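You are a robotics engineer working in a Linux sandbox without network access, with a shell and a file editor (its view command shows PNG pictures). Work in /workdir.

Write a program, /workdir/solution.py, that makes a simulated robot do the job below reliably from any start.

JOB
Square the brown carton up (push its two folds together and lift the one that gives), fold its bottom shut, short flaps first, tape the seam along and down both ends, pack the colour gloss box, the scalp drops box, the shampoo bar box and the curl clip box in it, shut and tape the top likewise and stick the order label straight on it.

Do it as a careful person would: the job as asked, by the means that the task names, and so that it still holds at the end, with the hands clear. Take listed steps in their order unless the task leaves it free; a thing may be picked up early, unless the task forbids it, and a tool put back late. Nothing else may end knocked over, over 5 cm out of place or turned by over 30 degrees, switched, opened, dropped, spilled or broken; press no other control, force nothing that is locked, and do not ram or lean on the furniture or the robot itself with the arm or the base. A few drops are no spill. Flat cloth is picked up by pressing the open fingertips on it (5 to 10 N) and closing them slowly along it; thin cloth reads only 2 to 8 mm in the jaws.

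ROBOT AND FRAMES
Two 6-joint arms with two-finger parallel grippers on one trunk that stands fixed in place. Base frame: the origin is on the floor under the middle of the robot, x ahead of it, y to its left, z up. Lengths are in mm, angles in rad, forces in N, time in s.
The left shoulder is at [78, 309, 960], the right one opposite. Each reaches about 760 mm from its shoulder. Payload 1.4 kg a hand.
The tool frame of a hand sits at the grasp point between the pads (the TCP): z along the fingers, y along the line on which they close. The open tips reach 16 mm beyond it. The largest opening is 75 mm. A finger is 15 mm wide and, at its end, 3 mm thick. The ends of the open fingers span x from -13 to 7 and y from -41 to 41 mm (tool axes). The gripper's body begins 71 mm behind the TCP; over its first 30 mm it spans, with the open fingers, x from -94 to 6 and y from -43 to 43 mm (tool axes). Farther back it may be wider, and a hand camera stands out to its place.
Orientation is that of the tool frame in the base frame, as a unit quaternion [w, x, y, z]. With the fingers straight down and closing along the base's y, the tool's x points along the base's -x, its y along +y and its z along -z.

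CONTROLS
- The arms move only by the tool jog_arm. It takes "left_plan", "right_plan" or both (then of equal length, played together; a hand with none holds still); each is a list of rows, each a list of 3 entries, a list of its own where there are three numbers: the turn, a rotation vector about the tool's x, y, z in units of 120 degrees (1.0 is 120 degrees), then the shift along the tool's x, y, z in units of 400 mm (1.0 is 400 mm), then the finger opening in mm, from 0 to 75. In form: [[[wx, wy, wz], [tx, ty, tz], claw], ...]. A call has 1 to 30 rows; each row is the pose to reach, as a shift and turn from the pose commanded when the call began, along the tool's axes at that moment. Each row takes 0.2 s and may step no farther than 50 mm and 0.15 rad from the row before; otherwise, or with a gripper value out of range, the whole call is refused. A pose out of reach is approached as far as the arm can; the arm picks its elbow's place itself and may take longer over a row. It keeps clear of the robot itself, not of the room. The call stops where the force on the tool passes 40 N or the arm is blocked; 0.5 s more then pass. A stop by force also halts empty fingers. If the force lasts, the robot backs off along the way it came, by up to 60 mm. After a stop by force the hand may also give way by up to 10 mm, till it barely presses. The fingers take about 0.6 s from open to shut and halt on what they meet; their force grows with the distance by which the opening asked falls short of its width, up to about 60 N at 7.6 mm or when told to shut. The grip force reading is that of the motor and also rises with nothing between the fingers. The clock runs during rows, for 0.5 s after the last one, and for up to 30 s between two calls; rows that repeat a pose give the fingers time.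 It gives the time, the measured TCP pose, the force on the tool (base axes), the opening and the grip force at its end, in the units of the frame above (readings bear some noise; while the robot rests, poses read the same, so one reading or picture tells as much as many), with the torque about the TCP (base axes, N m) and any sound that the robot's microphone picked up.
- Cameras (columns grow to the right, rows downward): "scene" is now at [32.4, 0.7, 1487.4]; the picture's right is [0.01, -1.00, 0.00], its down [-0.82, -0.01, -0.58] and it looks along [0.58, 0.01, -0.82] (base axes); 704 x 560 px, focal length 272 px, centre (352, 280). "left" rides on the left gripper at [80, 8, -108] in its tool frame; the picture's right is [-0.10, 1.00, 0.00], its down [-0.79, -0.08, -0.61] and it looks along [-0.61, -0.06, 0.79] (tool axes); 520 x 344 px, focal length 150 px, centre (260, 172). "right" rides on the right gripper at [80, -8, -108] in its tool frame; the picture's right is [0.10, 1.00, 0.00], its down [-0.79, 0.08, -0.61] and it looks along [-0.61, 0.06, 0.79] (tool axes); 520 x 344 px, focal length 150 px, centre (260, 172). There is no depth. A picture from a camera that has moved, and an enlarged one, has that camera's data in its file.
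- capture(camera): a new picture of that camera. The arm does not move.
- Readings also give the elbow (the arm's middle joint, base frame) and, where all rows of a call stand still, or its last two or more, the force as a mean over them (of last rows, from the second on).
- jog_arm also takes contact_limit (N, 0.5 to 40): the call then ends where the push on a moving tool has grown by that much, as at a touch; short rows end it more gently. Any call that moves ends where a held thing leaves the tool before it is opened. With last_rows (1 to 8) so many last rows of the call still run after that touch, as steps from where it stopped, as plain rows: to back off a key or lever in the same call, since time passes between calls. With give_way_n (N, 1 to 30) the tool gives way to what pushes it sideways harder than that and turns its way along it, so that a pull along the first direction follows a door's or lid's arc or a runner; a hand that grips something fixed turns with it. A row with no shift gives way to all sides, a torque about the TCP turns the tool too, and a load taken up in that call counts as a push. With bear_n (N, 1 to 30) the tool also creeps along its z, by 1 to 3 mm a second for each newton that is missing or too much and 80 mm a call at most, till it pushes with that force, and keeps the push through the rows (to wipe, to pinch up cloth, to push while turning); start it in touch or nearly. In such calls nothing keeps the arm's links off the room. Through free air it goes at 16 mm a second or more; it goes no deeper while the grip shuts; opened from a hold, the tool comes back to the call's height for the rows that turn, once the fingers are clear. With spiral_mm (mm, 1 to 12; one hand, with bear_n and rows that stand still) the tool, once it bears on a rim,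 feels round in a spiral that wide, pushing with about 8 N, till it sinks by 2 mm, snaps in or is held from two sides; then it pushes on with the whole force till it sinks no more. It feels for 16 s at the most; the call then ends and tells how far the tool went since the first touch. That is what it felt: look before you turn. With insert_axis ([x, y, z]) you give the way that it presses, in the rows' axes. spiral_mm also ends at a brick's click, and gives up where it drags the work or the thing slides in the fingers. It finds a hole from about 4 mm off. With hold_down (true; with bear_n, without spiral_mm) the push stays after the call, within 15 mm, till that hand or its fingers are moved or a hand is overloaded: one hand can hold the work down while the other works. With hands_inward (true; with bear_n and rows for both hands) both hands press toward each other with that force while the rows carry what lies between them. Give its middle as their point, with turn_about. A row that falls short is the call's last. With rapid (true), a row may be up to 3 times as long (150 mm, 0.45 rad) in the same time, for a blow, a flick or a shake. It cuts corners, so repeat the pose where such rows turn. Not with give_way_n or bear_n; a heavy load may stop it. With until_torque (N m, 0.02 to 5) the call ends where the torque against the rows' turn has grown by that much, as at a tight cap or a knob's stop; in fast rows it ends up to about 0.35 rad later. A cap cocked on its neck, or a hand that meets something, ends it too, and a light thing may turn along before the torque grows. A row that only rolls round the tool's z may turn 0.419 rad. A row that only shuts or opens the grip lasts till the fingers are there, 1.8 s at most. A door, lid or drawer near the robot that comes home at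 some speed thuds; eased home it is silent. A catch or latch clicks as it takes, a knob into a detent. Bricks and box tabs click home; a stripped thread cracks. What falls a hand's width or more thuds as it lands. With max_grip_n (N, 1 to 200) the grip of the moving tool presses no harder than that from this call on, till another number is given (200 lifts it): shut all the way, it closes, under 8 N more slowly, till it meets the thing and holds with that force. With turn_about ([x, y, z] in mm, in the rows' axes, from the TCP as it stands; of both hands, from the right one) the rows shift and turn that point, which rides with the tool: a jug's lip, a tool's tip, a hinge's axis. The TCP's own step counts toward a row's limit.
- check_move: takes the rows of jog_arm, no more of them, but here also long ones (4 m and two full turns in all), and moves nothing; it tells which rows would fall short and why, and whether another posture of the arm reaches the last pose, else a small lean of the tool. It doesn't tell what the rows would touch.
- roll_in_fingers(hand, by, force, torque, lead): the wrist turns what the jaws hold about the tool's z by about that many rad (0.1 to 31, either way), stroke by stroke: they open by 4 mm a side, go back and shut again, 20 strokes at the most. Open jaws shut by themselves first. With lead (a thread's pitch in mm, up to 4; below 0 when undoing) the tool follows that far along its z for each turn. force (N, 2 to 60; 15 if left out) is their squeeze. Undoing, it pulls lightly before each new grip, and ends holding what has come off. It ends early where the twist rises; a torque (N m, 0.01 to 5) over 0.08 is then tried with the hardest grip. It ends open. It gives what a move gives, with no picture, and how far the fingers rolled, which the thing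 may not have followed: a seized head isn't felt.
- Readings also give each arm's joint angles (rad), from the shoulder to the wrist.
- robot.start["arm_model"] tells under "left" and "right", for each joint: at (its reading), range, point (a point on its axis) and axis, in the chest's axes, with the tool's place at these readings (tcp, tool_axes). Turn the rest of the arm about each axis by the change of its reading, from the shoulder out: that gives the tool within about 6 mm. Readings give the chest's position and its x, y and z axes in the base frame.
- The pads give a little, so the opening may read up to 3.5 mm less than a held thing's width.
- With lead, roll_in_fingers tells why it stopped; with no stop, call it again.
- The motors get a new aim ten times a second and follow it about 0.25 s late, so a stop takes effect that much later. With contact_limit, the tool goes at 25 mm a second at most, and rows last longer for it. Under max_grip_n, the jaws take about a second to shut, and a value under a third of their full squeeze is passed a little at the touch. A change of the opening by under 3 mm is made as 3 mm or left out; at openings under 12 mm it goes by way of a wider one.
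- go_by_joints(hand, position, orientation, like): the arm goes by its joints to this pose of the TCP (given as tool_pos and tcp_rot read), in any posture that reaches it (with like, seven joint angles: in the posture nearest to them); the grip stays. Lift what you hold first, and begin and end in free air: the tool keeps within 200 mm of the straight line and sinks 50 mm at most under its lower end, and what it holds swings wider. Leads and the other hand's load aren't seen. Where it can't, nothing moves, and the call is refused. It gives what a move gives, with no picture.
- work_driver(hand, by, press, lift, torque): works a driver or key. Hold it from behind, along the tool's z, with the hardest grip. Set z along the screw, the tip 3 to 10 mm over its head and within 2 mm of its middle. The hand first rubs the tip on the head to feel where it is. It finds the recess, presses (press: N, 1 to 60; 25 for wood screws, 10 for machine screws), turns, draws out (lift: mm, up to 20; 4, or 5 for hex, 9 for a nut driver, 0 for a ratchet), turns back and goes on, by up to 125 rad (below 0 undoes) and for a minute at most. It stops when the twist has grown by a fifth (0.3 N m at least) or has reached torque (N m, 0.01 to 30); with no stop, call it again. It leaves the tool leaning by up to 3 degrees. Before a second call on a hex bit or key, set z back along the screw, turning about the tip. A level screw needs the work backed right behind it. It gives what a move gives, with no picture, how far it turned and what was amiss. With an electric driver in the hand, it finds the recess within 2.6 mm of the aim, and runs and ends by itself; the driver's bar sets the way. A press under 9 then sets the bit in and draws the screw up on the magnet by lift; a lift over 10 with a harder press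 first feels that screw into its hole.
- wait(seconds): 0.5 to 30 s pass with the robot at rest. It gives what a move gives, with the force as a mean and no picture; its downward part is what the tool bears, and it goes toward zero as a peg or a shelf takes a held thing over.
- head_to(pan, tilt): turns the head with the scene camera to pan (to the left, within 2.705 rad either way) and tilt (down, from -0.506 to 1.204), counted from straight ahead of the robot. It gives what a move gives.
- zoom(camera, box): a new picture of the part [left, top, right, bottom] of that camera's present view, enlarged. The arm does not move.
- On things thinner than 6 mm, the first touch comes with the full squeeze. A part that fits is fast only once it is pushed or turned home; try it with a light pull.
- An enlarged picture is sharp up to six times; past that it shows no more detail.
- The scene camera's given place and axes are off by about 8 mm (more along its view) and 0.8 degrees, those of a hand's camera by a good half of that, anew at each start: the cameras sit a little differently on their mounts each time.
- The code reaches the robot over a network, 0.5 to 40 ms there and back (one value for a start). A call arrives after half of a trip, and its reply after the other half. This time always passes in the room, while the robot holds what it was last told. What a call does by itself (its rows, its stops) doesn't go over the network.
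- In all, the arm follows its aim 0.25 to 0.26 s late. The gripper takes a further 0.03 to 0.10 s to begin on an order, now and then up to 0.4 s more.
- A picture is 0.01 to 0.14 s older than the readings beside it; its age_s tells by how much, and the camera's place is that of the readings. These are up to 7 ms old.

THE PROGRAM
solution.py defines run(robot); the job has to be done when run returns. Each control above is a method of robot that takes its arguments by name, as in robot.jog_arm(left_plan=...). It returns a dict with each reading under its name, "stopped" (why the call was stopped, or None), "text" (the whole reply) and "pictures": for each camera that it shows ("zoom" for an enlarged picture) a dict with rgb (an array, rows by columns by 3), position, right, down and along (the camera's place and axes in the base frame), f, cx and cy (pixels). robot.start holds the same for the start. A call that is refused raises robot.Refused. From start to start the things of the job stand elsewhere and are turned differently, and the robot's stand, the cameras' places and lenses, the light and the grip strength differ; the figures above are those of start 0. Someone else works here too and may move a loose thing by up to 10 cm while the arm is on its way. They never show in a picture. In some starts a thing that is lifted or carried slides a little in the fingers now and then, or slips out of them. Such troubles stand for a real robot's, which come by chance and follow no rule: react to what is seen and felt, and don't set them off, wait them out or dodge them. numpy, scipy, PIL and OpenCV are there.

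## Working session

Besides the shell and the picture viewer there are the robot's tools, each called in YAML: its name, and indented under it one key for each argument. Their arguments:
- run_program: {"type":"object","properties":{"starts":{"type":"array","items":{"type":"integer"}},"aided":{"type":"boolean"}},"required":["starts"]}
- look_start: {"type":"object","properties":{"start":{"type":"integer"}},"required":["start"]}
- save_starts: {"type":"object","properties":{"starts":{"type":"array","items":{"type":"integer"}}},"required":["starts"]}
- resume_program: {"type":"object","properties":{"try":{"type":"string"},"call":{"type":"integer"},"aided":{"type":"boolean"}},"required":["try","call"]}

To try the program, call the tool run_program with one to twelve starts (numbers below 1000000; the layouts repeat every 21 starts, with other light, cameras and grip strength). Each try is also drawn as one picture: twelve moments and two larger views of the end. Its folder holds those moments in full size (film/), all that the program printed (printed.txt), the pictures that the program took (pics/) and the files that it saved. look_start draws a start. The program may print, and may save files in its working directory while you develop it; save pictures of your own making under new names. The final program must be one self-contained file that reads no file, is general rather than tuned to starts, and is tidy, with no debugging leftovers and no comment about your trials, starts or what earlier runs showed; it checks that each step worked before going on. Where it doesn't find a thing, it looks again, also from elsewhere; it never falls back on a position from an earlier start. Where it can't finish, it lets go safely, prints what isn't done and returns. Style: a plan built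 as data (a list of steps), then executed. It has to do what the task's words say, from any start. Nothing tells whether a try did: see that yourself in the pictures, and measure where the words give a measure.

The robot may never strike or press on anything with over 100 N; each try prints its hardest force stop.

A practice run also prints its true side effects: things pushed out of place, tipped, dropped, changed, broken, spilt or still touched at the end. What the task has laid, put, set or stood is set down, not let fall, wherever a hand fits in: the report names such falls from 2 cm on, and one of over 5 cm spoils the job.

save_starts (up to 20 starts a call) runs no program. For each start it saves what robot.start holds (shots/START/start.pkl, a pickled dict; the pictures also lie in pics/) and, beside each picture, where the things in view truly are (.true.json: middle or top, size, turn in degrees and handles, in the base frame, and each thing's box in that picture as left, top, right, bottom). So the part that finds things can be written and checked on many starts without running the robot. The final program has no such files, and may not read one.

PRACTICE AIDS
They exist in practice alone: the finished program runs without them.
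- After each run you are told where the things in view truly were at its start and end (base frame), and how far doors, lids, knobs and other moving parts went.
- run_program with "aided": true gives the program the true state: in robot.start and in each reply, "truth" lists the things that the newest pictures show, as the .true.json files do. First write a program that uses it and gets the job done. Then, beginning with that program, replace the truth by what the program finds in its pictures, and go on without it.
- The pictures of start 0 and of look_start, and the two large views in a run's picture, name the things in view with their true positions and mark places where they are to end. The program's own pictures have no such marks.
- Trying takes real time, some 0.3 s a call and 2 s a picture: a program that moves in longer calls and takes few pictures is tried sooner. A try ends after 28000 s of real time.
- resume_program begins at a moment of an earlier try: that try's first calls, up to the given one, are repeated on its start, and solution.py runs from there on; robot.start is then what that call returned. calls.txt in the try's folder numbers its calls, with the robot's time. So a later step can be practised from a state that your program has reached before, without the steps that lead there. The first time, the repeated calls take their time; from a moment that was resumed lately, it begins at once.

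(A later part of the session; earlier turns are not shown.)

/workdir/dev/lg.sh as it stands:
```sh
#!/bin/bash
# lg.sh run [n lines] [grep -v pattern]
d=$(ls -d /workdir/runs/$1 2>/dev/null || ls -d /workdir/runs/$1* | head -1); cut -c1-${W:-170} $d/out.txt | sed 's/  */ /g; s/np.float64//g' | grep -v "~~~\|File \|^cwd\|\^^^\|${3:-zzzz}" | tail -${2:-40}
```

```bash
cd /workdir; cat src/72_flaps.py; cat src/74_tape.py; cat src/80_plan.py
```

```text
# ---------------------------------------------------------------- folding flaps

FACING = dict(zip(WALLS, WALLS[2:] + WALLS[:2]))
SPRINGS_BACK_TO = 0.6


@dataclass
class Touch:
    """Fingertips on the outer face of a flap at some angle, so far from its crease and from its middle; a radius under 0 is on the wall.

    They push so hard, dipping by so much from square to the face, and add this force as a brace; a push under 0 is a gap of so many mm.
    A firm touch presses the flap on the goods and is not to move it. A padded one is made with one pad of the open jaws,
    which does not slip as the fingers' sides do. A hooked one reaches over the flap and draws it by its edge.
    A diving one leans the hand outward until it has to go down into the carton.
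    A straddling one is made with one fingertip on a short flap, while the other is outside the long wall beside it.
    """
    key: tuple
    angle: float
    push: float
    radius: float
    aside: float = 0.0
    firm: bool = False
    dip: float = 0.0
    brace: np.ndarray = field(default_factory=lambda: ZERO)
    manner: str = "plain"

    def on(self, carton, R, **changes):
        touch, (hinge, on, inward) = replace(self, **changes), carton.hinge(*self.key)
        crease, central = carton.wall(self.key[0]).axes[:, 0], unit(level(carton.centre - hinge))
        square, way = (cos(angle) * across - sin(angle) * on for angle, across in ((touch.angle, inward), (touch.angle + self.dip, central)))
        point = carton.on_flap(*self.key, touch.angle, self.radius) + self.aside * crease
        force = (touch.push * way + touch.brace) * (touch.push > 0)
        if self.manner == "diving":
            R = rot(np.cross(inward, on), np.interp(touch.angle, (100, 132), (16, 0))) @ R
        tip = touching(point, square, R, touch.push).tip
        if self.manner not in ("padded", "straddling"):
            return tip_at(tip, R, 0.0, force)
        grip, beyond = (38, inward) if self.manner == "padded" else (WIDTH / 2 + 4.5 - abs(self.aside), self.aside * crease)
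        grip = min(grip + 1.6 * max(-touch.push, 0), OPEN)
        jaws = tip_at(tip + (grip / 2 + 3) * np.sign(R[:, 1] @ beyond) * R[:, 1], R, grip, force)
        return replace(jaws, torque=np.cross(tip - jaws.p, force) / 1000)

    def stances(self, carton):
        """The tool axes with which it may be made."""
        crease, inward, _ = carton.wall(self.key[0]).axes.T

        def pointing(slants):
            return [np.tan(np.radians(lean)) * inward + np.tan(np.radians(tilt)) * crease - EZ for lean, tilt in slants]

        steep = pointing(np.multiply(grid((8, 33, 4), (-24, 25, 6)), 1 if self.key[0] in SHORT else (1.25, 1.75)))
        return {"plain": downward(60),
                "hooked": [R for R in downward(60) if R[:, 2] @ inward < -0.2],
                "padded": [frame(z, y=side * inward) for z in steep for side in (1, -1)],
                "diving": [frame(z, x=side * (inward - EZ / 5)) for z in steep for side in (1, -1)],
                "straddling": [frame(z, x=inward) for z in pointing(grid((38, 43, 4), (-4, 7, 5)) * vec(1, -np.sign(self.aside)))]}[self.manner]


def bending(carton, key, angles, aside=0.0, manner=None):
    """The touches that bend a flap on from where it rests through these angles, or till it lies on the goods.

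    A long flap is pushed somewhat downward from the start, or the carton would tip over; the near one by a pad, the far one by its edge.
    """
    rest, limit, dip = carton.flaps[key], free_swing(carton, key), 24 * (key[0] in LONG)
    manner = manner or ("padded" if carton.hinge(*key)[2][0] > 0 else "hooked")
    return [Touch(key, max(angle, rest), 4 * np.clip((angle - rest) / 14, 0, 1), 52 + 4 * (manner == "padded"), aside, dip=np.clip(34 - angle, 0, dip), manner=manner)
            if angle <= limit else Touch(key, limit, 10, 52, firm=True, manner=manner) for angle in angles]


def propping(touches):
    """The touches on the facing wall that take up the level push of these."""
    return [Touch((FACING[touch.key[0]], touch.key[1]), 0, max(touch.push * cos(touch.angle), 0.5), -12) for touch in touches]


def holding(carton, short, long, angles, nearer):
    """Both hands' touches where one presses a short flap down on the goods, out of the way of the long flap that the other then bends,
    and props the facing wall.

    The other pushes so much nearer to it than the middle, and toward it, or the carton would turn between them.
    """
    (crease, inward, _), (along, across, _) = (carton.wall(key[0]).axes.T for key in (short, long))
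    swing, aside = free_swing(carton, short), 48 - 60 * sin(max(carton.flaps[FACING[long[0]], long[1]], 0))
    presses = [Touch(short, angle, push, 32, aside * np.sign(across @ crease), True, min(98 - angle, 0), manner="straddling")
               for angle, push in zip(np.linspace(SPRINGS_BACK_TO * swing - 8, swing + 6, 6), (0, 1, 3, 5, 8, 11))]
    touches = bending(carton, long, angles, -nearer * np.sign(inward @ along))
    toward = (nearer + 32 - LENGTH / 2) / WIDTH * inward
    pushes = [touch.push * cos(touch.angle + touch.dip) for touch in touches]
    return ([replace(touches[0], push=-7)] * len(presses) + [replace(touch, brace=push * toward) for touch, push in zip(touches, pushes)],
            presses + [replace(presses[-1], brace=-push * (across + toward)) for push in pushes])


def stages(first, last):
    return [*np.arange(first, last, 9), last, last]


def free_swing(carton, key):
    """How far a flap can be bent before it meets the goods, up to as far as it needs."""
    goods = [carton.shell.bears(box) for box in carton.goods.values()]
    return next((angle - 2 for angle in range(92, 149, 2) if goods and clearance([carton.folded(key[:1], key[1], angle).flap(*key)], goods) < 0), 148)


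def bent(carton, touches, k, share=1.0):
    """The carton with the flaps as both hands' touches have them at this stage."""
    angles = {course[k].key: course[k].angle for course in touches.values() if course[k].radius > 0}
    return replace(carton, flaps={**carton.flaps, **{key: max(share * angle, carton.flaps[key]) for key, angle in angles.items()}})


def plan_folding(job, touches):
    """The tool axes with which the hands go through these touches; and the ease."""
    carton, last = job.carton, len(touches["left"]) - 1
    among = {k: job.solids("carton") + bent(carton, touches, k).solids() for k in (0, *range(last - 2, 1, -2))}

    def station(touch, axes, k):
        way = touch.on(carton, axes, push=max(touch.push, 0) * (1 if touch.firm else 2) if k else -22)
        return replace(way, grip=way.grip + 24 * (touch.manner == "straddling")), among[k]

    return job.aim(lambda h, axes: [station(touches[h][k], axes, k) for k in among], {h: course[0].stances(carton) for h, course in touches.items()})


def work_through(job, touches, R):
    """Lead the hands from stage to stage, and give the last one reached.

    What a crease takes is not known, and a finger that went on without its flap would slide down it: so at each stage they push harder till it follows.
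    Pads that have taken hold draw the open tube square, so that the short flaps pass between the long walls.
    """
    body, effort, lag = job.body, 1.0, 0.0
    for k in range(1, len(touches["left"])):
        stage = {h: course[k] for h, course in touches.items()}
        working = [h for h, touch in stage.items() if touch.push > 0 and not touch.firm]
        for _ in range(10):
            ways = {h: touch.on(job.carton, R[h], push=touch.push * (effort if h in working else 1), brace=effort * touch.brace) for h, touch in stage.items()}
            try:
                body.move(**ways, step=5, hold=1)
            except Crowded:
                effort *= 0.8
                break
            lag = sum((ways[h].p - body.arms[h].p) @ ways[h].force for h in working) / max([norm(ways[h].force) for h in working], default=1)
            log(f'  trace {k} f={effort:.1f} lag={lag:.0f}', *[f"{h[0]} a={stage[h].angle:.0f} e={(body.arms[h].p - ways[h].p).round()}" for h in SIDE])
            effort = float(np.clip(effort + lag / 25, 0.5, 3.5))
            if lag < 6:
                break
        if lag > 12 or max(arm.miss()[0] for arm in body.arms.values()) > 36:
            break
        if all(touch.manner == "padded" and touch.push > 2 and touch.key[1] == BOTTOM for touch in stage.values()):
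            job.carton = job.carton.squarer(5)
    return k


def fold(job, pairs):
    """Go through the easiest of these pairs of touches, each with its cost, whose pushes balance, and hold on till the creases have set;
    whether they got to the end."""
    body = job.body
    choices = [(cost, dict(zip(SIDE, order))) for cost, pair in pairs for order in (pair, pair[::-1])]
    choices = [(cost, touches) for cost, touches in choices if np.subtract(*(touches[h][0].on(job.carton, DOWN).p[1] for h in SIDE)) > -90]
    touches = feasible(best_of(choices, lambda touches: [plan_folding(job, touches)[1]]), "fold the flaps")
    R = plan_folding(job, touches)[0]
    log('fold', {h: (course[-1].key, course[-1].aside) for h, course in touches.items()})

    def at(k, push, share=1.0):
        return {h: course[k].on(job.carton, R[h], angle=share * course[k].angle, push=push) for h, course in touches.items()}

    job.travel(exact=1, **at(0, -22))
    planned = job.carton
    if norm(glimpse(job, shear=1).centre - planned.centre) > 15 or abs(wrap(job.carton.yaw - planned.yaw)) > 6:
        raise Failed("the carton has moved")
    body.move(**at(0, -7), exact=2, tag='near')
    last = work_through(job, touches, R)
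    body.wait(5)
    job.carton = bent(job.carton, touches, last, SPRINGS_BACK_TO)
    for push, share in ((0, 0.83), (0, 0.66), (0, 0.5), (-16, 0.45)):
        body.move(**at(last, push, share), step=10)
    return last > len(touches["left"]) - 3


def flap_angles(job, names, end, guess):
    """Measure these flaps, and the long ones in any case; each of these may also stand at about this angle."""
    job.park()
    carton = job.carton
    shapes = [replace(carton, flaps={**carton.flaps, **{(name, end): angle for name, angle in zip(names, angles) if angle is not None}})
              for angles in product((None, guess), repeat=len(names))]
    carton = measure(job, *shapes[1:], flaps=[(name, end) for name in WALLS if name in LONG + names], shear=2)
    return [carton.flaps[name, end] for name in names]


def fold_short(job, end):
    """A flap springs back by two fifths, so the short ones are bent well past shut: else the long ones would catch on their corners.

    They are begun with the pads: fingers that slip would slide down them, and the open tube would fold up between them.
    """
    if end == BOTTOM:
        stand_up(job)
    else:
        bring(job, job.work_spot, nearest_yaw(measure(job), WORK_YAW), 30)
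    for manner, under, last in (("padded", 30, 72), ("diving", 180, 148)):
        rests = {(name, end): job.carton.flaps[name, end] for name in SHORT if job.carton.flaps[name, end] < under}
        courses = [bending(job.carton, key, stages(min(rests.values()), last), manner=manner) for key in rests]
        if courses:
            through = fold(job, [(0, courses if len(courses) == 2 else (*courses, propping(*courses)))])
            if min(flap_angles(job, SHORT, end, 0)) < 30 or not through:
                raise Failed("the short flaps do not stay down")


def fold_long(job, end):
    """One after the other, while the other hand props the facing wall, or holds down a short flap till a long one keeps it down.

    The carton is turned each time so that the two arms have room beside each other.
    """
    def is_far(key):
        return job.carton.hinge(*key)[2] @ heading(15) < 0

    risen = [name for name in SHORT if free_swing(job.carton, (name, end)) < 135]
    for tries in range(5):
        courses = {(name, end): stages(angle, 87) for name, angle in zip(LONG, flap_angles(job, LONG, end, 10)) if angle < 42}
        if not courses:
            return
        if tries == len(courses) == 2:
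            fold_short(job, end)
        if risen and len(courses) == 2:
            bring(job, job.work_spot, nearest_yaw(job.carton, 78), 21)
            fold(job, [((35 - nearer) / 80 + 0.3 * is_far(key), holding(job.carton, (risen[0], end), key, angles, nearer))
                       for key, angles in courses.items() for nearer in (35, 20)])
        else:
            bring(job, job.work_spot, nearest_yaw(job.carton, 100 if any(map(is_far, courses)) else 135), 36)
            fold(job, [(0, (touches, propping(touches))) for touches in (bending(job.carton, *course) for course in courses.items())])
        job.carton = job.carton.folded(risen, end, 86)
    raise Failed("the long flaps do not fold")


def on_seam(carton, along, above=0.0, aside=0.0):
    """A point on the upper end of the standing carton, so far from its middle toward the robot's left and away from it."""
    d = seam_way(carton)
    return carton.centre + along * d + aside * np.cross(d, EZ) + ((HEIGHT + BOARD) / 2 + above) * EZ


def hold_shut(job, end, beside, force=14):
    """Press the long flaps down with the left hand's fingers astride the seam, and keep them so, clear of the right hand at this waypoint."""
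    body, carton = job.body, job.carton
    shut = carton.folded(WALLS, end, 90)
    among = job.solids("carton") + shut.solids()

    def at(R, above, grip, share=0.0):
        return tip_at(on_seam(carton, 76, above), R, grip, -share * force * EZ)

    R = feasible(job.aim(lambda h, axes: [(at(axes, above, 44), among) if h == "left" else (beside, TRUNK) for above in (0, 30, 60)],
                         {"left": astride(np.cross(seam_way(carton), EZ)), "right": [beside.R]}), "hold the flaps")["left"]
    job.travel(exact=1, left=at(R, 64, 70))
    body.move(left=[at(R, 36, 70), at(R, 22, 58, 0.5), at(R, 10, 46, 0.8), at(R, 1, 40, 1)], step=6, hold=2, tag='shut')
    job.carton = shut
    untaped = not any((name, end) in job.taped for name in SHORT)
    flaps = glimpse(job, *(shut.folded([name], end, 50) for name in LONG if untaped), shear=1).flaps
    if body.left.tip[2] - on_seam(carton, 76)[2] > 12 or min(flaps[name, end] for name in LONG) < 90:
        raise Failed("the long flaps do not shut")


# ---------------------------------------------------------------- taping

HALF = LENGTH / 2 + BOARD
WORKING_HOLD = on_handle(20, -1)


def gun_eases(job, gun):
    yield from hold_eases(job, GUN, gun, "right", WORKING_HOLD, 1)


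def turn_gun_handy(job):
    """Lay the gun so that the right hand can take it the way that it works with it."""
    home, others = job.things[GUN], job.solids(GUN, "table", "carton")
    work = np.array([(*job.work_spot, TABLE + 30, 0)])
    goals = []
    for dx, dy, yaw in grid((-210, 31, 30), (-120, 91, 30), (20, 71, 10)):
        gun = KINDS[GUN].at(home.centre[0] + dx, home.centre[1] + dy, yaw)
        parts = [gun.bears(part) for part in KINDS[GUN].bulk]
        if job.on_table(parts) > 0 and gaps(work, parts).min() > 215 and clearance(parts, others) > 25 and (ease := least(gun_eases(job, gun))) > 0.3:
            goals.append((norm((dx, dy)) / 600 + abs(yaw - home.yaw) / 300 + 1 - ease, gun))
    carry(job, GUN, *feasible(best_carry(job, GUN, home, goals, ["right"]), "turn the tape gun"))


def take_gun(job):
    gun = find(job, GUN)
    job.gun_home = job.gun_home or gun
    if least(gun_eases(job, gun)) < 0.3:
        turn_gun_handy(job)
        find(job, GUN)
    take(job, GUN, "right", WORKING_HOLD)


def return_gun(job):
    for _ in range(3):
        gun = find(job, GUN)
        if norm(gun.centre - job.gun_home.centre) < 15 and abs(wrap(gun.yaw - job.gun_home.yaw)) < 8:
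            return
        carry(job, GUN, *feasible(best_carry(job, GUN, gun, [(0, job.gun_home)], ["right"]), "put the tape gun back"))
    raise Failed("the tape gun does not get back to its place")


def rolling(job, along, above, pitch, ahead=0.0, down=0.0):
    """The gun with its roller so far along the seam and above it, its handle so steeply ahead, and pushing so hard ahead and down."""
    d = seam_way(job.carton)
    u, w = -cos(pitch) * d - sin(pitch) * EZ, cos(pitch) * EZ - sin(pitch) * d
    axes, roller, force = np.column_stack([u, w, np.cross(u, w)]), on_seam(job.carton, along, above), ahead * d - down * EZ
    way = job.held.at(Solid(roller - axes @ ROLLER, axes, ZERO), force)
    return replace(way, torque=np.cross(roller - way.p, force) / 1000)


def roll_on(job, points, **pace):
    job.body.move(right=[rolling(job, *point) for point in points], hold=1, **pace, tag='roll')
    check_held(job)
    if (job.body.right.goal.p - job.body.right.p) @ seam_way(job.carton) > 24:
        raise Failed("the tape gun is caught")


def roll_up(job):
    """Up the right end, and lightly over its edge, where the roller would else catch on the flaps' ends or leap ahead."""
    roll_on(job, [(-HALF - 12, -58, 125, 6)] * 2, step=4)
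    roll_on(job, [(-HALF - 12, -13, 125, 6, -1)], step=3)
    roll_on(job, [(-HALF - 12, 24, 115), (-HALF + 19, 22, 100)], step=5, turn=4, exact=2)
    roll_on(job, [(-HALF + 19, 12, 100, 1, 6)] * 2, step=3)


def shows_tape(picture, points, across):
    """Whether at each of these points the picture is much less blue than the bare board to the sides of it."""
    def blueness(*offsets):
        patches = [np.array(points) + offset * across for offset in offsets]
        return np.median(sample(picture.tones, picture.pixels(np.array(patches))) @ vec(0, 0, -1), axis=0)

    log('   tape', (blueness(-60, -50, 50, 60) - blueness(-12, -8, 8, 12)).round(2).tolist())
    return (blueness(-60, -50, 50, 60) - blueness(-12, -8, 8, 12) > 0.15).all()


def check_tape(job, end):
    """See that tape lies on the right half of the seam, and well down the right end."""
    job.carton = job.carton.folded(WALLS, end, 90)
    job.park()
    carton = measure(job, job.carton.folded(LONG, end, 52), shear=1)
    d = seam_way(carton)
    across = np.cross(d, EZ)
    if not shows_tape(job.eyes.look("scene", carton.centre, 400), [on_seam(carton, along) for along in range(-105, 16, 10)], across):
        raise Failed("the tape does not lie along the seam")
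    picture = view(job, "right", on_seam(carton, -HALF, -30), d - 0.4 * EZ, 230, 220)
    if not shows_tape(picture, [on_seam(carton, -HALF, -below) for below in (14, 22, 30, 38, 46)], across):
        raise Failed("the tape does not reach down the end")


def stroke(job, end):
    """Tape one end wall from below, over its edge and on along the seam, while the left hand holds the carton and its flaps."""
    body, carton = job.body, measure(job, *(job.carton.folded(LONG, end, angle) for angle in (52, 90)), shear=1)
    if min(carton.flaps[name, end] for name in LONG) < 90:
        fold_long(job, end)
    wall = max((name for name in SHORT if (name, end) not in job.taped), key=lambda name: carton.wall(name).axes[:, 1] @ heading(WORK_YAW))
    bring(job, job.work_spot, WORK_YAW + 180 * (wall == "left"), 30)
    take_gun(job)
    hold_shut(job, end, rolling(job, -32, 12, 80))
    job.travel(right=rolling(job, -HALF - 45, -58, 125))
    reseat(job)
    body.move(right=rolling(job, -HALF - 22, -58, 125), step=10, exact=2, tag='near')
    roll_up(job)
    roll_on(job, [(-74, 12, 100, 1.5, 6), (-32, 12, 80, 1.5, 6)], step=6, turn=3)
    body.move(left=[body.left.goal.moved(ZERO, ZERO), body.left.goal.moved(45 * unit(EZ - body.left.goal.R[:, 2]), ZERO)], step=15)
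    job.park("left")
    roll_on(job, [(40, 12, 70, 1.5, 6)], step=8)
    body.move(right=[rolling(job, 40, 12, 70), rolling(job, 40, 55, 70)], step=8)
    job.stroked = wall
    put_back(job)


def tape(job, end):
    if not job.stroked:
        stroke(job, end)
    wall, job.stroked = job.stroked, None
    check_tape(job, end)
    job.taped.add((wall, end))




# ---------------------------------------------------------------- the plan

ATTEMPTS = 4


@dataclass
class Step:
    what: str
    do: callable
    args: tuple = ()


PLAN = [Step("look the table over", survey),
        Step("make room for the carton", make_room),
        Step("square the carton up", square_up),
        Step("fold the bottom's short flaps", fold_short, (BOTTOM,)),
        Step("fold the bottom's long flaps", fold_long, (BOTTOM,)),
        Step("tape the bottom over one end", tape, (BOTTOM,)),
        Step("tape the bottom over the other end", tape, (BOTTOM,)),
        Step("turn the carton upright", turn_upright),
        *(Step(f"pack the {name}", pack, (name,)) for name in BOXES),
        Step("fold the top's short flaps", fold_short, (TOP,)),
        Step("fold the top's long flaps", fold_long, (TOP,)),
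        Step("tape the top over one end", tape, (TOP,)),
        Step("tape the top over the other end", tape, (TOP,)),
        Step("lay the label on the carton", lay_label),
        Step("press the label down", press_label),
        Step("put the tape gun back", return_gun)]


def let_go(job, for_good):
    """After a mishap: stop pushing, let go of what should not be held, put back what is, and take the hands away.

    The label, which would stick wherever it is put, stays in the hand while there is another try.
    """
    body = job.body
    for hand in SIDE:
        body.halt(hand)
    if job.slipped():
        note_fall(job)
    body.move(**{h: Way(grip=min(arm.width + 30, OPEN) if job.idle(h) and not arm.goal.grip and arm.width > 1 else None) for h, arm in body.arms.items()},
              hold=3)
    for hand in SIDE:
        with suppress(Crowded):
            body.back_off(hand, job.solids())
    with suppress(Failed):
        job.park(*filter(job.idle, SIDE))
    if job.held and (job.held.name != LABEL or for_good):
        put_back(job)
    job.park(*filter(job.idle, SIDE))


def attempt(job, step):
    """Whether the step was done; after a mishap it is begun again from a new look."""
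    for k in range(1, ATTEMPTS + 1):
        try:
            step.do(job, *step.args)
            return True
        except (Failed, job.body.robot.Refused) as mishap:
            print(f"{step.what}: {mishap}")
            log('MISHAP', step.what, mishap, '#', job.body.robot.n)
        for _ in range(3):
            with suppress(Failed, job.body.robot.Refused):
                let_go(job, k == ATTEMPTS)
                break
        else:
            break
    return False


def run(robot):
    job = Job(robot)
    for k, step in enumerate(PLAN):
        if not attempt(job, step):
            print("Not done: " + "; ".join(left.what for left in PLAN[k:]) + ".")
            return
    print("The carton is packed, taped and labelled.")
```

```bash
cd /workdir; cat src/64_carry.py; cat src/60_job.py
```

```text
# ---------------------------------------------------------------- taking, carrying and dragging

PACKING_REACH = 515.0


@dataclass(eq=False)
class Hold:
    """The tool's place and axes in a thing's own axes, the thing's width there, and by how much the jaws open wider."""
    p: np.ndarray
    R: np.ndarray
    width: float
    spare: float

    def on(self, thing, share=1.0):
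        return Way(thing.at(*self.p), thing.axes @ self.R, min(self.width + share * self.spare, OPEN), ZERO, ZERO)


def on_handle(lean, side, back=0):
    return Hold(HANDLE - back * EX, frame(sin(lean) * EX - cos(lean) * EZ, y=side * EY), 22, 44)


def on_box(size, shift, lean, side):
    R = frame(rot(EX, lean) @ -EZ, y=side * EX)
    return Hold(vec(0, shift * size[1], size[2] / 2 - 15) - TIP * R[:, 2], R, size[0], 24)


def holds_of(name, size):
    """The ways to take a thing from above, each with its cost."""
    if name == GUN:
        holds = [(abs(lean) / 400 + back / 100, on_handle(lean, side, back)) for lean, side, back in product(range(-20, 41, 10), (1, -1), (0, 15, 30))]
        spheres = hand_spheres("right", 66)
        return [(cost, hold) for cost, hold in holds if gaps(np.column_stack([hold.p + spheres[:, :3] @ hold.R.T, spheres[:, 3]]), KINDS[GUN].bulk[1:]).min() > 12]
    return [(abs(shift) / 3 + abs(lean) / 600, on_box(size, shift, lean, side))
            for shift, lean, side in product((0, -0.15, 0.15, -0.3, 0.3), (0, -10, 10, -20, 20, -32, 32, -45, 45, -56, 56), (1, -1))]


def load_of(name, seat):
    if name == GUN:
        return Load(GUN_WEIGHT, seat.at(*GUN_MASS_CENTRE), np.array([(*seat.at(*sphere[:3]), sphere[3]) for sphere in GUN_SPHERES]))
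    if name == LABEL:
        return Load(0.0, seat.centre, np.array([(*seat.at(x, y, -sag), 18) for x, sag in ((0, 10), (42, 28)) for y in (-22, 22)]))
    return Load(0.6, seat.centre, np.array([(*seat.at(0, f * seat.size[1], 0), 0.62 * seat.size[0]) for f in (-0.35, 0, 0.35)]))


def way_down(job, thing):
    """The shifts from its place through which a thing comes down to it; into the carton, well off the flap at the nearer end."""
    carton = job.carton
    if not carton.holds(thing):
        return [55 * EZ, 6 * EZ]
    rim = carton.centre[2] + HEIGHT / 2 - thing.corners()[:, 2].min()
    inward = 14 * np.sign(carton.along @ (carton.centre - thing.centre)) * carton.along
    return [inward + (rim + above) * EZ for above in (FLAP + 14, FLAP / 2, -12)] + [6 * EZ]


def hold_eases(job, name, thing, hand, hold, share):
    """How easily a hand takes or leaves a thing at this place, with the jaws so far open."""
    way, solids = hold.on(thing, share), job.solids(name)
    yield from job.body.eases(hand, [(way.moved(shift), solids) for shift in (ZERO, *way_down(job, thing)[:-1])], job.carton.holds(thing))
    yield gaps(job.body.arms[hand].spheres_at(way)[:6], job.solids(name, "table")).min() / 4 + 0.6


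def best_carry(job, name, thing, goals, hands=tuple(SIDE), enough=np.inf):
    """The hand, the hold and the goal, of these (cost, goal) pairs, with which the thing is most easily carried; and the ease."""
    picks = [(cost, hand, hold, least(hold_eases(job, name, thing, hand, hold, 1))) for hand in hands for cost, hold in holds_of(name, thing.size)]

    def checks(option):
        hand, hold, goal, ease = option
        yield ease
        yield from hold_eases(job, name, goal, hand, hold, 0.25)

    options = [(cost + more, (hand, hold, goal, ease)) for cost, hand, hold, ease in picks if ease > 0 for more, goal in goals]
    option, ease = best_of(options, checks, enough)
    return option and option[:3], ease


def either_way(box, cost=0.0):
    return [(cost, replace(box, axes=box.axes @ rot(EZ, turn))) for turn in (0, 180)]


def take(job, name, hand, hold):
    body, arm, known = job.body, job.body.arms[hand], job.things[name]
    job.travel(exact=1, **{hand: hold.on(known).moved(55 * EZ)})
    thing = seen_from(job, hand, name, known)
    if thing is None:
        raise Failed(f"the {name} is no longer where it was")
    body.move(**{hand: hold.on(thing).moved(26 * EZ)}, step=15, exact=1)
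    body.move(**{hand: hold.on(thing)}, step=10, exact=2, tag='down')
    if arm.miss()[0] > 8:
        raise Failed(f"the fingers do not get round the {name}")
    body.move(**{hand: Way(grip=0.0)}, hold=9, max_grip_n=200 if name == GUN else 14, tag='shut')
    if abs(arm.width - hold.width + 1) > 4:
        raise Failed(f"the {name} is not in the fingers")
    job.held = Held(name, hand, hold, thing, arm.tool.local(thing))
    arm.load = load_of(name, job.held.seat)
    del job.things[name]
    body.move(**{hand: arm.goal.moved(55 * EZ)}, step=12, hold=1, tag='lift')
    check_held(job)


def check_held(job):
    if job.slipped():
        raise Failed(f"the {job.held.name} has slipped out")


def note_fall(job):
    """What has slipped out lies about under the hand."""
    held, arm = job.held, job.body.arms[job.held.hand]
    job.things[held.name] = kind_for(held.name, held.seat).at(*place_of(arm.tool.bears(held.seat)))
    job.held, arm.load = None, Load()


def reseat(job):
    """See how the thing now sits in the fingers, unless the gripper hides most of it: it may have slid or turned between them."""
    check_held(job)
    held, arm = job.held, job.body.arms[job.held.hand]
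    if held.seat.centre[0] < -40:
        return
    kind = kind_for(held.name, held.seat)
    picture = job.eyes.look(held.hand)

    def seat(v):
        return Solid(v[:3], turned(v[3:]), ZERO).bears(held.seat)

    v, score = fit(lambda v: [arm.tool.bears(seat(v)).bears(part) for part in kind.shown], np.zeros(6), (5, 1, 5, 0.01, 0.07, 0.01),
                   [picture], [], kind.tint, (16, 7, 3))
    log('   reseat', v[:3], np.degrees(v[3:]), round(score, 2)); seat_truth(job, seat(v))
    if score > 0.6:
        held.seat = seat(v)
        arm.load = load_of(held.name, held.seat)


def put(job, goal):
    body, held, shifts = job.body, job.held, way_down(job, goal)
    hand, arm = held.hand, job.body.arms[held.hand]
    job.travel(exact=1, **{hand: held.at(goal).moved(shifts[0])})
    reseat(job)
    way = held.at(goal)
    for shift in shifts:
        body.move(**{hand: way.moved(shift)}, step=10, exact=2, tag='lower')
        check_held(job)
        if arm.miss()[0] > (25 if held.name == GUN else 14):
            raise Failed(f"the {held.name} does not get down to its place")
    arm.load = Load()
    body.move(**{hand: way.moved(ZERO, -(5 if held.name == GUN else 1.5) * EZ)}, step=3, hold=2, tag='set')
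    free = replace(way, grip=min(arm.width + (40 if held.name == GUN else 12), OPEN))
    job.held, job.things[held.name] = None, goal
    for _ in range(3):
        with suppress(Failed):
            body.move(**{hand: free}, hold=2, max_grip_n=200)
            break
    body.move(**{hand: free.moved(25 * EZ)}, step=8, exact=1, tag='free')
    body.move(**{hand: [free.moved(shift) for shift in shifts[-2::-1]]}, step=15)


def put_back(job):
    """Set the held thing down where it was taken from, or as near there as there is room."""
    held, solids, others = job.held, job.solids(), job.solids("table")

    def checks(goal):
        parts = [goal.bears(part) for part in kind_for(held.name, goal).bulk]
        yield min(job.on_table(parts) - job.on_table([held.origin]), job.on_table(parts), 0) / 10 + 1
        yield clearance(parts, others) / 5
        yield from (4 * ease for ease in job.body.eases(held.hand, [(held.at(goal).moved(shift), solids) for shift in way_down(job, goal)], True))

    goals = [(norm(shift) / 400, held.origin.moved(shift)) for shift in grid((-150, 151, 30), (-150, 151, 30), (0, 1, 1))]
    put(job, best_of(goals, checks)[0])


def carry(job, name, hand, hold, goal):
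    log('carry', name, hand, hold.p, hold.R[:, 2].round(2).tolist(), place_of(job.things[name]), '->', place_of(goal))
    take(job, name, hand, hold)
    put(job, goal)


def plan_drag(job, name, courses):
    among = job.solids(), job.solids(name)
    return job.aim(lambda h, R: [(touching(courses[h][k], -EZ, R), among[k]) for k in (0, -1)], dict.fromkeys(courses, downward(48)))


def drag(job, name, courses, force):
    """Drag a thing over the table with a fingertip of one or both hands pressed on it, through each hand's points."""
    body, R = job.body, feasible(plan_drag(job, name, courses), f"drag the {name}")

    def at(k, push):
        return {h: touching(points[k], -EZ, R[h], push) for h, points in courses.items()}

    job.travel(**at(0, -35))
    body.move(**at(0, -8), exact=2)
    body.move(**at(0, force), hold=1, tag='press')
    body.move(**{h: [touching(b, -EZ, R[h], force).moved(ZERO, force * (0.3 * unit(b - a + 1e-6) - EZ)) for a, b in zip(points, points[1:])]
                 for h, points in courses.items()}, step=6, hold=1, tag='slid')
    body.move(**at(-1, 0))
    body.move(**at(-1, -40))


def drag_box(job, name, point, shift):
    points = [point, point + shift]
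    hand = max(SIDE, key=lambda h: plan_drag(job, name, {h: points})[1] - max(norm(p - shoulder_of(h)) for p in points) / 300)
    drag(job, name, {hand: points}, 8)


def draw_near(job, name, goals):
    """Drag a box to where a hand can carry it on to one of these goals, or at least toward the robot."""
    box, others = job.things[name], job.solids(name, "table")

    def checks(shift):
        yield job.on_table([box.moved(shift)]) / 15
        yield clearance([box.moved(f * shift) for f in (0.3, 0.6, 1)], others) / 8
        yield max(best_carry(job, name, box.moved(shift), goals, enough=0.6)[1], -shift[0] / 500)

    shifts = [far * heading(way) for far in (60, 100, 140) for way in range(100, 261, 20)]
    shift = feasible(best_of([(norm(shift) / 600, shift) for shift in shifts], checks, 0.6), f"get at the {name}")
    log('draw near', name, box.centre, shift)
    drag_box(job, name, box.at(0, 0, box.size[2] / 2) - box.size[0] / 5 * unit(shift), shift)
    job.things[name] = box.moved(shift)


def handy_places(job, name, lane):
    """Free places for a box left of this line, each with its cost: the least where the left hand can take it aslant to pack it."""
    (near, _), (_, left) = job.top()
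    size, others, goals = job.things[name].size, job.solids(name, "table"), []
    for x, y, turn in grid((near + 40, max(640, near + 300), 20), (lane + 20, min(left - 20, lane + 400), 20), (-20, 21, 20)):
        out = vec(x, y, 0) - level(shoulder_of("left"))
        spot = standing(x, y, TABLE, azimuth(out) - 90 + turn, size)
        if job.on_table([spot]) > 10 and spot.corners()[:, 1].min() > lane and (room := clearance([spot], others)) > 14:
            cost = max(abs(norm(out) - 420) - 70, 0) / 300 + abs(turn) / 200 + np.interp(room, (14, 26, 80), (1.2, 0.04, 0.13)) + (left - y) / 1500
            goals += either_way(spot, cost + 1 - least(hold_eases(job, name, spot, "left", on_box(size, 0.15, 45, -1), 1)))
    return goals


def plan_aside(job, name):
    return best_carry(job, name, job.things[name], handy_places(job, name, job.lane), enough=0.9)


def set_aside(job, name):
    """One move of a box toward a place left of the carton's work: a carry there, a carry to where the left hand can take it on, or a drag."""
    how, ease = plan_aside(job, name)
    if ease < 0.25:
        halfway = [(cost, goal) for cost, goal in handy_places(job, name, job.lane - 250) if cost < 1.2 and goal.centre[1] < job.lane + 40]
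        how, ease = best_carry(job, name, job.things[name], halfway, enough=0.9)
    if ease < 0.25:
        draw_near(job, name, halfway)
    else:
        carry(job, name, *how)
    find(job, name)


def make_room(job):
    """Choose where the carton is to be worked on and where to be packed, and set the boxes that lie in its way aside."""
    fixed, near = job.solids("carton", "table", *BOXES), job.top()[0, 0]
    wanted = vec(420, -150) + max(near - 335, 0) * vec(1, 0.8)

    def checks(xy):
        yield (gaps(np.array([(*xy, z, 0) for z in (760, 820, 900)]), fixed).min() - 140) / 30

    spots = grid((near + 85, wanted[0] + 1, 5), (-250, -50, 10))
    job.work_spot = feasible(best_of([(norm(xy - wanted) / 300, xy) for xy in spots], checks), "stand the carton on the table")
    ahead = max(near + 65, 380) - shoulder_of("left")[0]
    job.packing_spot = shoulder_of("left")[:2] + vec(ahead, -np.sqrt(PACKING_REACH**2 - ahead**2))
    job.lane = max(job.work_spot[1] + 190, job.packing_spot[1] + 165, job.carton.creases()[0][1] + 100)
    log('spots', job.work_spot, job.packing_spot, 'lane', job.lane)
    for name in BOXES:
        find(job, name)
    for _ in range(12):
        strays = [name for name in BOXES if job.things[name].corners()[:, 1].min() < job.lane - 12]
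        if not strays:
            return
        set_aside(job, max(strays, key=lambda name: plan_aside(job, name)[1] - job.things[name].centre[0] / 5000))
    raise Failed("the boxes do not get out of the way")


# ---------------------------------------------------------------- the job

PARKED = {hand: Way(vec(170, 560 * side, 1000), rot(EZ, 60 * side) @ DOWN) for hand, side in SIDE.items()}
ABOVE_THE_TABLE = standing(620, -100, TABLE, 0, (700, 760, HEIGHT + 2 * FLAP))


@dataclass
class Held:
    """A thing in a hand: how and from where it was taken, and how it sits in the tool's axes."""
    name: str
    hand: str
    hold: "Hold"
    origin: Solid
    seat: Solid

    def at(self, thing, force=ZERO):
        """The waypoint that brings it to this place."""
        R = thing.axes @ self.seat.axes.T
        return Way(thing.centre - R @ self.seat.centre, R, 0.0, force, ZERO)


class Job:
    """What is known of the table, and the means to look and to move."""

    def __init__(self, robot):
        self.body = Body(robot)
        self.eyes = Eyes(self.body)
        self.things = {}
        self.carton = FLAT
        self.held = self.work_spot = self.packing_spot = self.lane = self.gun_home = self.stroked = None
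        self.taped = set()

    def solids(self, *without):
        solids = TRUNK + [thing.bears(part) for name, thing in self.things.items() if name not in without for part in kind_for(name, thing).bulk]
        return solids + ([] if "carton" in without else self.carton.solids())

    def screens(self, name):
        """What may stand between a camera and this thing."""
        goods = [self.carton.shell.bears(box) for box in self.carton.goods.values()]
        return self.solids(name, "table", *((GUN, "label feeder") if name == LABEL else ()))[len(TRUNK):] + goods

    def top(self, margin=0):
        """The table's top: from where to where it reaches in x and in y."""
        corners = self.things["table"].corners()[:, :2]
        return np.column_stack([np.sort(corners, 0)[3] + margin, np.sort(corners, 0)[4] - margin])

    def on_table(self, solids):
        """How far within the table's rim these solids lie."""
        points, (low, high) = np.vstack([solid.corners()[:, :2] for solid in solids]), self.top().T
        return min((points - low).min(), (high - points).min())

    def slipped(self):
        return self.held is not None and self.body.arms[self.held.hand].width < min(self.held.hold.width - 1, 3)

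    def idle(self, hand):
        return not self.body.arms[hand].goal.force.any() and not (self.held and self.held.hand == hand)

    def travel(self, exact=0, shun=(), **goals):
        """Through free air; a hand that has nothing to do gets out of the way."""
        away = {h: PARKED[h] for h, arm in self.body.arms.items() if self.idle(h) and norm(arm.goal.p - PARKED[h].p) > 1}
        self.body.travel([*self.solids(), *shun], exact, **{**away, **goals})

    def park(self, *hands):
        self.body.travel(self.solids(), **{hand: PARKED[hand] for hand in hands or SIDE})

    def aim(self, stations, options):
        """For each hand, those of its optional tool axes with which it takes its stations most easily, apart from the other hand; and the ease.

        stations(hand, axes) gives the waypoints, each among its solids.
        """
        ranked = {}
        for hand, choices in options.items():
            eases = [(least(self.body.eases(hand, stations(hand, R))), R) for R in choices]
            ranked[hand] = [(ease, R, [self.body.arms[hand].claims(way) for way, _ in stations(hand, R)])
                            for ease, R in sorted(eases, key=lambda pair: pair[1][2, 2] / 20 - pair[0])[:60]]

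        def checks(choice):
            yield from (ease for ease, _, _ in choice)
            for one, other in combinations(choice, 2):
                yield from (np.interp(leeway(a, b), (-25, 12, 50), (-1, 0.5, 1)) for a, b in zip(one[2], other[2]))

        choice, ease = best_of([(sum(1 + R[2, 2] for _, R, _ in choice) / 40, choice) for choice in product(*ranked.values())], checks)
        log("aim", round(ease, 2), [(h[0], round(e, 2), R[:, 2].round(2).tolist(), R[:, 0].round(2).tolist()) for h, (e, R, _) in zip(ranked, choice or ())])
        return {hand: R for hand, (_, R, _) in zip(ranked, choice or ())}, ease


def least(eases):
    """The least of some eases, 1 at most; one under 0 is bad enough."""
    low = 1.0
    for ease in eases:
        low = min(low, ease)
        if low < 0:
            break
    return low


def feasible(found, what):
    """What a search found, if it can be done at all."""
    option, ease = found
    if ease < BARELY:
        raise Failed(f"no way to {what}")
    return option


@lru_cache(maxsize=None)
def downward(most):
    """Tool axes that lean by up to so much from straight down, to all sides and at every roll."""
    leans = [(0, 0)] + [(lean, side) for lean in range(12, most + 1, 12) for side in np.linspace(0, 360, 6 + lean // 4, endpoint=False)]
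    return [rot(heading(side + 90), -lean) @ rot(EZ, roll) @ DOWN for lean, side in leans for roll in range(0, 360, 30)]


def astride(across, leans=range(-60, 61, 5)):
    """Tool axes that close along this level line, at any lean."""
    return [frame(rot(across, lean) @ -EZ, y=side * across) for lean in leans for side in (1, -1)]


def view(job, hand, target, toward, distance, span, shun=()):
    """A picture of the target from a hand's camera, looking past its fingers and what they hold in about this direction."""
    arm, other, solids = job.body.arms[hand], job.body.arms[OTHER[hand]], [*job.solids(), *shun]
    (eye, axes), other = job.eyes.mounts[hand], other.spheres_at(other.goal)
    own = np.vstack([hand_spheres(hand, round(arm.goal.grip))[:-3], arm.load.spheres])
    ranges = np.linalg.norm(own[:, :3] - eye, axis=1)
    rays = [rot(EY, up) @ rot(axes[:, 1], aside) @ axes[:, 2] for up, aside in product((0, 15, 30), (-45, -30, 0, 30, 45))]
    rays = [ray for ray in rays if (np.arccos((own[:, :3] - eye) @ ray / ranges) - np.arcsin(np.minimum(own[:, 3] / ranges, 1))).min() > 0.12]
    straight = frame(toward, x=vec(0.3, 0.2, 0.9))
    options = []
    for lean, ray, roll in product((0, 20, 40), rays, range(0, 360, 30)):
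        for side in range(0, 360, 45 if lean else 360):
            R = straight @ rot(heading(side), lean) @ rot(EZ, roll) @ frame(ray, y=EY).T
            way = Way(target - R @ (eye + distance * ray), R, arm.goal.grip)
            options.append((lean / 100 + norm(arm.solve(way) - arm.q) / 8, way))

    def checks(way):
        yield from job.body.eases(hand, [(way, solids)])
        yield min(gaps(arm.spheres_at(way), solids).min() / 25, apart(arm.spheres_at(way), other) / 60)

    job.travel(shun=shun, **{hand: feasible(best_of(options, checks), "get a good view")})
    return job.eyes.look(hand, target, span)


def clear_picture(job, solids, span, movable=tuple(SIDE)):
    """A picture of these solids from the head, with an arm parked first if it hides much of them and is free to go."""
    points = np.vstack([solid.outline()[:, :3] for solid in solids])
    whole, arms = job.eyes.placed(job.eyes.whole["scene"]), job.body.arms
    column, row = np.clip(whole.pixels(points), 0, whole.size - 1).astype(int).T
    hiding = [hand for hand in movable if whole.covered(arms[hand].spheres(arms[hand].q, arms[hand].width))[row, column].mean() > 0.12]
    if hiding:
        job.park(*hiding)
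    return job.eyes.look("scene", points.mean(0), span)


def glances(job, solids, span, movable=tuple(SIDE)):
    """Pictures in which a thing should show, each with how far from its last place to seek it there:
    one close up from the head, and if the arms are free a wide one and one from each hand, high over all that may stand on the table."""
    yield clear_picture(job, solids, span, movable), 120
    if len(movable) == 2:
        middle = np.mean([solid.centre for solid in solids], 0)
        job.park()
        yield job.eyes.look("scene", middle, span + 500), 330
        for hand in SIDE:
            with suppress(Failed):
                yield view(job, hand, middle, unit(level(middle - shoulder_of(hand))) - 1.2 * EZ, 450, 1000, [ABOVE_THE_TABLE]), 330


def find(job, name):
    thing = job.things[name]
    kind, place, others = kind_for(name, thing), place_of(thing), job.screens(name)
    for picture, reach in glances(job, kind.parts(place), 320 + max(kind.size)):
        found = kind.confirm(place, [picture], others)
        if found is None:
            found = kind.seek(round_about(place, reach), [picture], others)
        if found is not None:
            job.things[name] = kind.at(*found)
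            return job.things[name]
    raise Failed(f"the {name} is not to be seen")


def seen_from(job, hand, name, thing):
    """The exact place of a thing that should lie here, as the hand over it sees it; None if it is not there."""
    kind = replace(kind_for(name, thing), foot=thing.centre[2] - thing.size[2] / 2)
    found = kind.confirm(np.r_[place_of(thing), 0], [job.eyes.look(hand, thing.centre, 2.2 * max(thing.size))], job.screens(name))
    return None if found is None else kind.at(*found)


def scan_flap(job, carton, picture, key):
    """The carton with this flap at the angle at which its free edges lie best on the picture's; those that show on its crease tell nothing."""
    others = [solid for solid in carton.solids() if norm(solid.centre - carton.flap(*key).centre) > 1] + job.screens("carton")
    across = unit(np.cross(carton.wall(key[0]).axes[:, 0], carton.hinge(*key)[0] - picture.p))

    def support(angle):
        flaps = [carton.folded(key[:1], key[1], angle).flap(*key)]
        tracing = Tracing(picture, flaps, others, None, 12)
        free = ramp(np.abs((tracing.points(flaps) - picture.p) @ across), 5, 10)
        return free @ (tracing.scores(np.zeros(len(free))) - 0.4) - abs(angle - carton.flaps[key]) / 12

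    return carton.folded(key[:1], key[1], max(range(-20, 93, 2), key=support))


def fit_carton(job, known, picture, flaps, shear):
    """The carton as the picture shows it near this guess, and how well it fits."""
    def fitted(guess, doubt):
        def carton(v):
            return guess.placed(*v[:3], angle=v[3], flaps={**guess.flaps, **dict(zip(flaps, v[4:]))})

        values = np.r_[place_of(guess), guess.angle, [guess.flaps[key] for key in flaps]]
        found, score = fit(lambda v: carton(v).solids(), values, (5, 5, 3, shear, *[doubt] * len(flaps)), [picture], job.screens("carton"), reaches=(14, 6, 3))
        return carton(found), score

    carton, score = fitted(known, 0)
    for key in 2 * list(flaps):
        carton = scan_flap(job, carton, picture, key)
    return fitted(carton, 3) if flaps else (carton, score)


def measure(job, *guesses, flaps=(), shear=0.0, movable=tuple(SIDE)):
    """Look at the carton and note how it stands: as known, or as one of these guesses. These flaps may have moved, and its squareness by about shear.

    The farther a fit is from what is known, the better it has to be; one that reaches into the leaflet is none.
    """
    for picture, reach in glances(job, job.carton.solids(), 600, movable):
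        maps, twists = edge_maps(picture), range(-reach // 4, reach // 4 + 1, 4)
        fits = [fit_carton(job, job.carton, picture, flaps, shear)]
        for guess in (job.carton, *guesses):
            shift = sweep(picture, maps, guess.solids(), job.screens("carton"), guess.centre, reach, twists)
            carton, score = fit_carton(job, guess.placed(*place_of(guess) + shift), picture, flaps, shear)
            fits.append((carton, score - norm(shift[:2]) / 4000 - 0.02 * (guess is not job.carton)))
        fits = [(carton, score) for carton, score in fits if score > 0.39 and clearance(carton.solids(), [job.things["leaflet"]]) > -25]
        if fits:
            job.carton = max(fits, key=lambda pair: pair[1])[0]
            return job.carton
    raise Failed("the carton is not as it should be")


def glimpse(job, *guesses, shear):
    """Measure the carton if enough of it shows between the hands at work."""
    with suppress(Failed):
        measure(job, *guesses, shear=shear, movable=())
    return job.carton
```

```bash
cd /workdir; W=200 dev/lg.sh 103_start74 40 "zzzz" | tail -40; sed -n 255,266p runs/103_start74/calls.txt | cut -c1-300
```

```text
lay [ 430.5 -270.6 89.7] -> [ 420.5 -300.6 75. ] 0.31
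aim 1.0 [('l', 1.0, [0.2, -0.35, -0.91], [0.87, 0.5, -0.0]), ('r', 1.0, [0.0, 0.0, -1.0], [-1.0, 0.0, 0.0])]
 press #208 t=384.7 l tip=[ 432.3 -155.8 748.3] e=[-2.2 0.8 -0.7] re=[ 0.5 0.3 -0.1] w=0.0
 press #208 t=384.7 r tip=[ 429. -386.2 750.2] e=[ 1.4 -0.6 2.3] re=[-0.1 -0.3 -0. ] w=0.0
 slid #209 t=387.2 l tip=[ 463.5 -186.3 748.9] e=[ 9.2 4.1 -0.3] re=[ 0.3 -1.8 1.1] w=0.0
 slid #209 t=387.2 r tip=[ 393. -406.7 752. ] e=[4.5 4.8 4.1] re=[ 0.5 -0.8 -0.2] w=0.0
 seen #215 [ 427.1 -298.5 744.9] psi=71.9 ang=1.1 s=[0.54, 0.55] moved=[6.6 2. ] -3.1
 TRUE #215 [ 437.1 -298. 746.5] psi=72.1 ang=2.0 up=[0. 0.1] n=10
lay [ 427.1 -298.5 71.9] -> [ 417.1 -298.5 75. ] 0.32
 seen #216 [ 427.1 -298.5 744.9] psi=71.9 ang=1.1 s=[0.54, 0.54] moved=[0. 0.] 0.0
 TRUE #216 [ 437.1 -298. 746.5] psi=72.1 ang=2.0 up=[0. 0.1] n=10
 table #223 t=427.6 l tip=[ 322.7 -189.2 742.7] e=[-0.5 1.7 2.8] re=[ 0.4 0.4 -0.1] w=0.0
 press #236 t=443.5 l tip=[ 337.5 -199.5 747.7] e=[-1. -3.2 1.9] re=[-1. -0.2 -0.5] w=0.0
 touch #240 t=450.6 r tip=[ 371.3 -476.3 740. ] e=[-1. -9.3 6.1] re=[-0.6 -0.6 -0.5] w=0.0
 lift #241 t=455.3 r tip=[ 381.7 -464.7 788.2] e=[ 6. -7.5 -2.2] re=[-1.6 -1.8 -0.4] w=0.0
 opens [(21, 0.47), (17, 0.39), (21, 0.46), (5, 0.19)]
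 TRUE #242 [ 445.5 -291.6 771.6] psi=72.4 ang=21.0 up=[-0.7 0.2] n=10
 over #244 t=465.6 r tip=[ 440.5 -259.7 820.6] e=[-0.7 -4.5 5.4] re=[ 1. 0.1 -0.7] w=0.0
 seen #248 [ 459.6 -218. 818.4] psi=72.2 ang=87.4 s=[0.52, 0.53, 0.29, 0.28, 0.26, 0.34, 0.5, 0.54] moved=[10.1 11.8] 0.3
 TRUE #248 [ 467.6 -221.8 818.7] psi=72.6 ang=90.8 up=[0.1 0.1] n=10
== square done #248 t=479.4 cpu=33.8
 seen #249 [ 458.5 -221.5 818.5] psi=72.6 ang=91.6 s=[0.52, 0.5, 0.29, 0.4, 0.52, 0.52] moved=[-1.1 -3.5] 0.4
 TRUE #249 [ 467.6 -221.8 818.7] psi=72.6 ang=90.8 up=[0.1 0.1] n=10
hold left (-50, 40, 1) [ 416.7 -110. 105. ] 1.0
 clamped #257 t=507.4 l tip=[ 393.6 -157.7 909.7] e=[ 1.4 -0.8 5.1] re=[ 0.1 -1.4 -0.4] w=2.8
 led #258 t=512.5 l tip=[ 493.9 -69.1 1015.3] e=[ 12.7 -18.1 50. ] re=[-6. -8.3 -1.7] w=3.1
 ?? led #258 l e=[ 12.7 -18.1 50. ] p=[ 489.9 -57.9 1026. ] q=[0.61, 0.63, 0.98, 0.79, 1.12, -0.6] dq=[-0.6 3.2 1.6 5.1 0.9 0.8] cmd=[-0.9 4.6 0.8 6.2 0.1 1.5] apart=397 trunk=142
 set #260 t=515.2 l tip=[ 495.2 -77.4 1010.1] e=[ 13.9 -25.8 63.1] re=[-8.9 -9.4 -2.5] w=3.1
 ?? set #260 l e=[ 13.9 -25.8 63.1] p=[ 491.2 -65.6 1020.1] q=[0.61, 0.61, 1.08, 0.67, 1.09, -0.59] dq=[-0.6 4.1 1.3 7.2 2.8 0.2] cmd=[-0.9 5.6 2.6 8.3 3.8 0.8] apart=395 trunk=143
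 STOP 261 stopped in row 1 (left hand): the force on the tool passed its limit at 42 N (the readings are from after the stop); the commanded pose is now the measured one
MISHAP stand a hand has run into something or lost its hold # 261
 seen #276 [379.2 -80.7 818.4] psi=111.3 ang=87.7 s=[0.09, 0.21, 0.15, 0.22, 0.21, 0.22, 0.15, 0.55, 0.54, 0.44, 0.56, 0.55] moved=[-79.3 140.8] 38.7
 TRUE #276 [383.7 -78.3 819. ] psi=112.6 ang=87.7 up=[-1.1 -0.7] n=3
MISHAP stand no way to stand the carton up # 276
 seen #286 [378.3 -79.1 818.3] psi=111.1 ang=85.8 s=[0.5, 0.5, 0.4, 0.42, 0.5, 0.49] moved=[-0.9 1.5] -0.2
 TRUE #286 [384. -79.1 818.5] psi=112.4 ang=85.8 up=[-1.6 -0.1] n=3
MISHAP stand no way to stand the carton up # 286
 seen #296 [378.3 -79.1 818.3] psi=111.1 ang=85.8 s=[0.5, 0.5, 0.26, 0.42, 0.51, 0.45] moved=[0. 0.] 0.0
 TRUE #296 [384. -79.1 818.5] psi=112.4 ang=85.8 up=[-1.6 -0.1] n=3
MISHAP stand no way to stand the carton up # 296
255 503.7 s jog_arm
256 504.8 s jog_arm
257 507.4 s jog_arm
258 512.5 s jog_arm
259 514.0 s jog_arm
260 515.2 s jog_arm
261 516.0 s jog_arm
262 516.7 s go_by_joints
263 517.5 s go_by_joints
264 518.8 s jog_arm
265 525.2 s jog_arm
266 526.1 s jog_arm
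```

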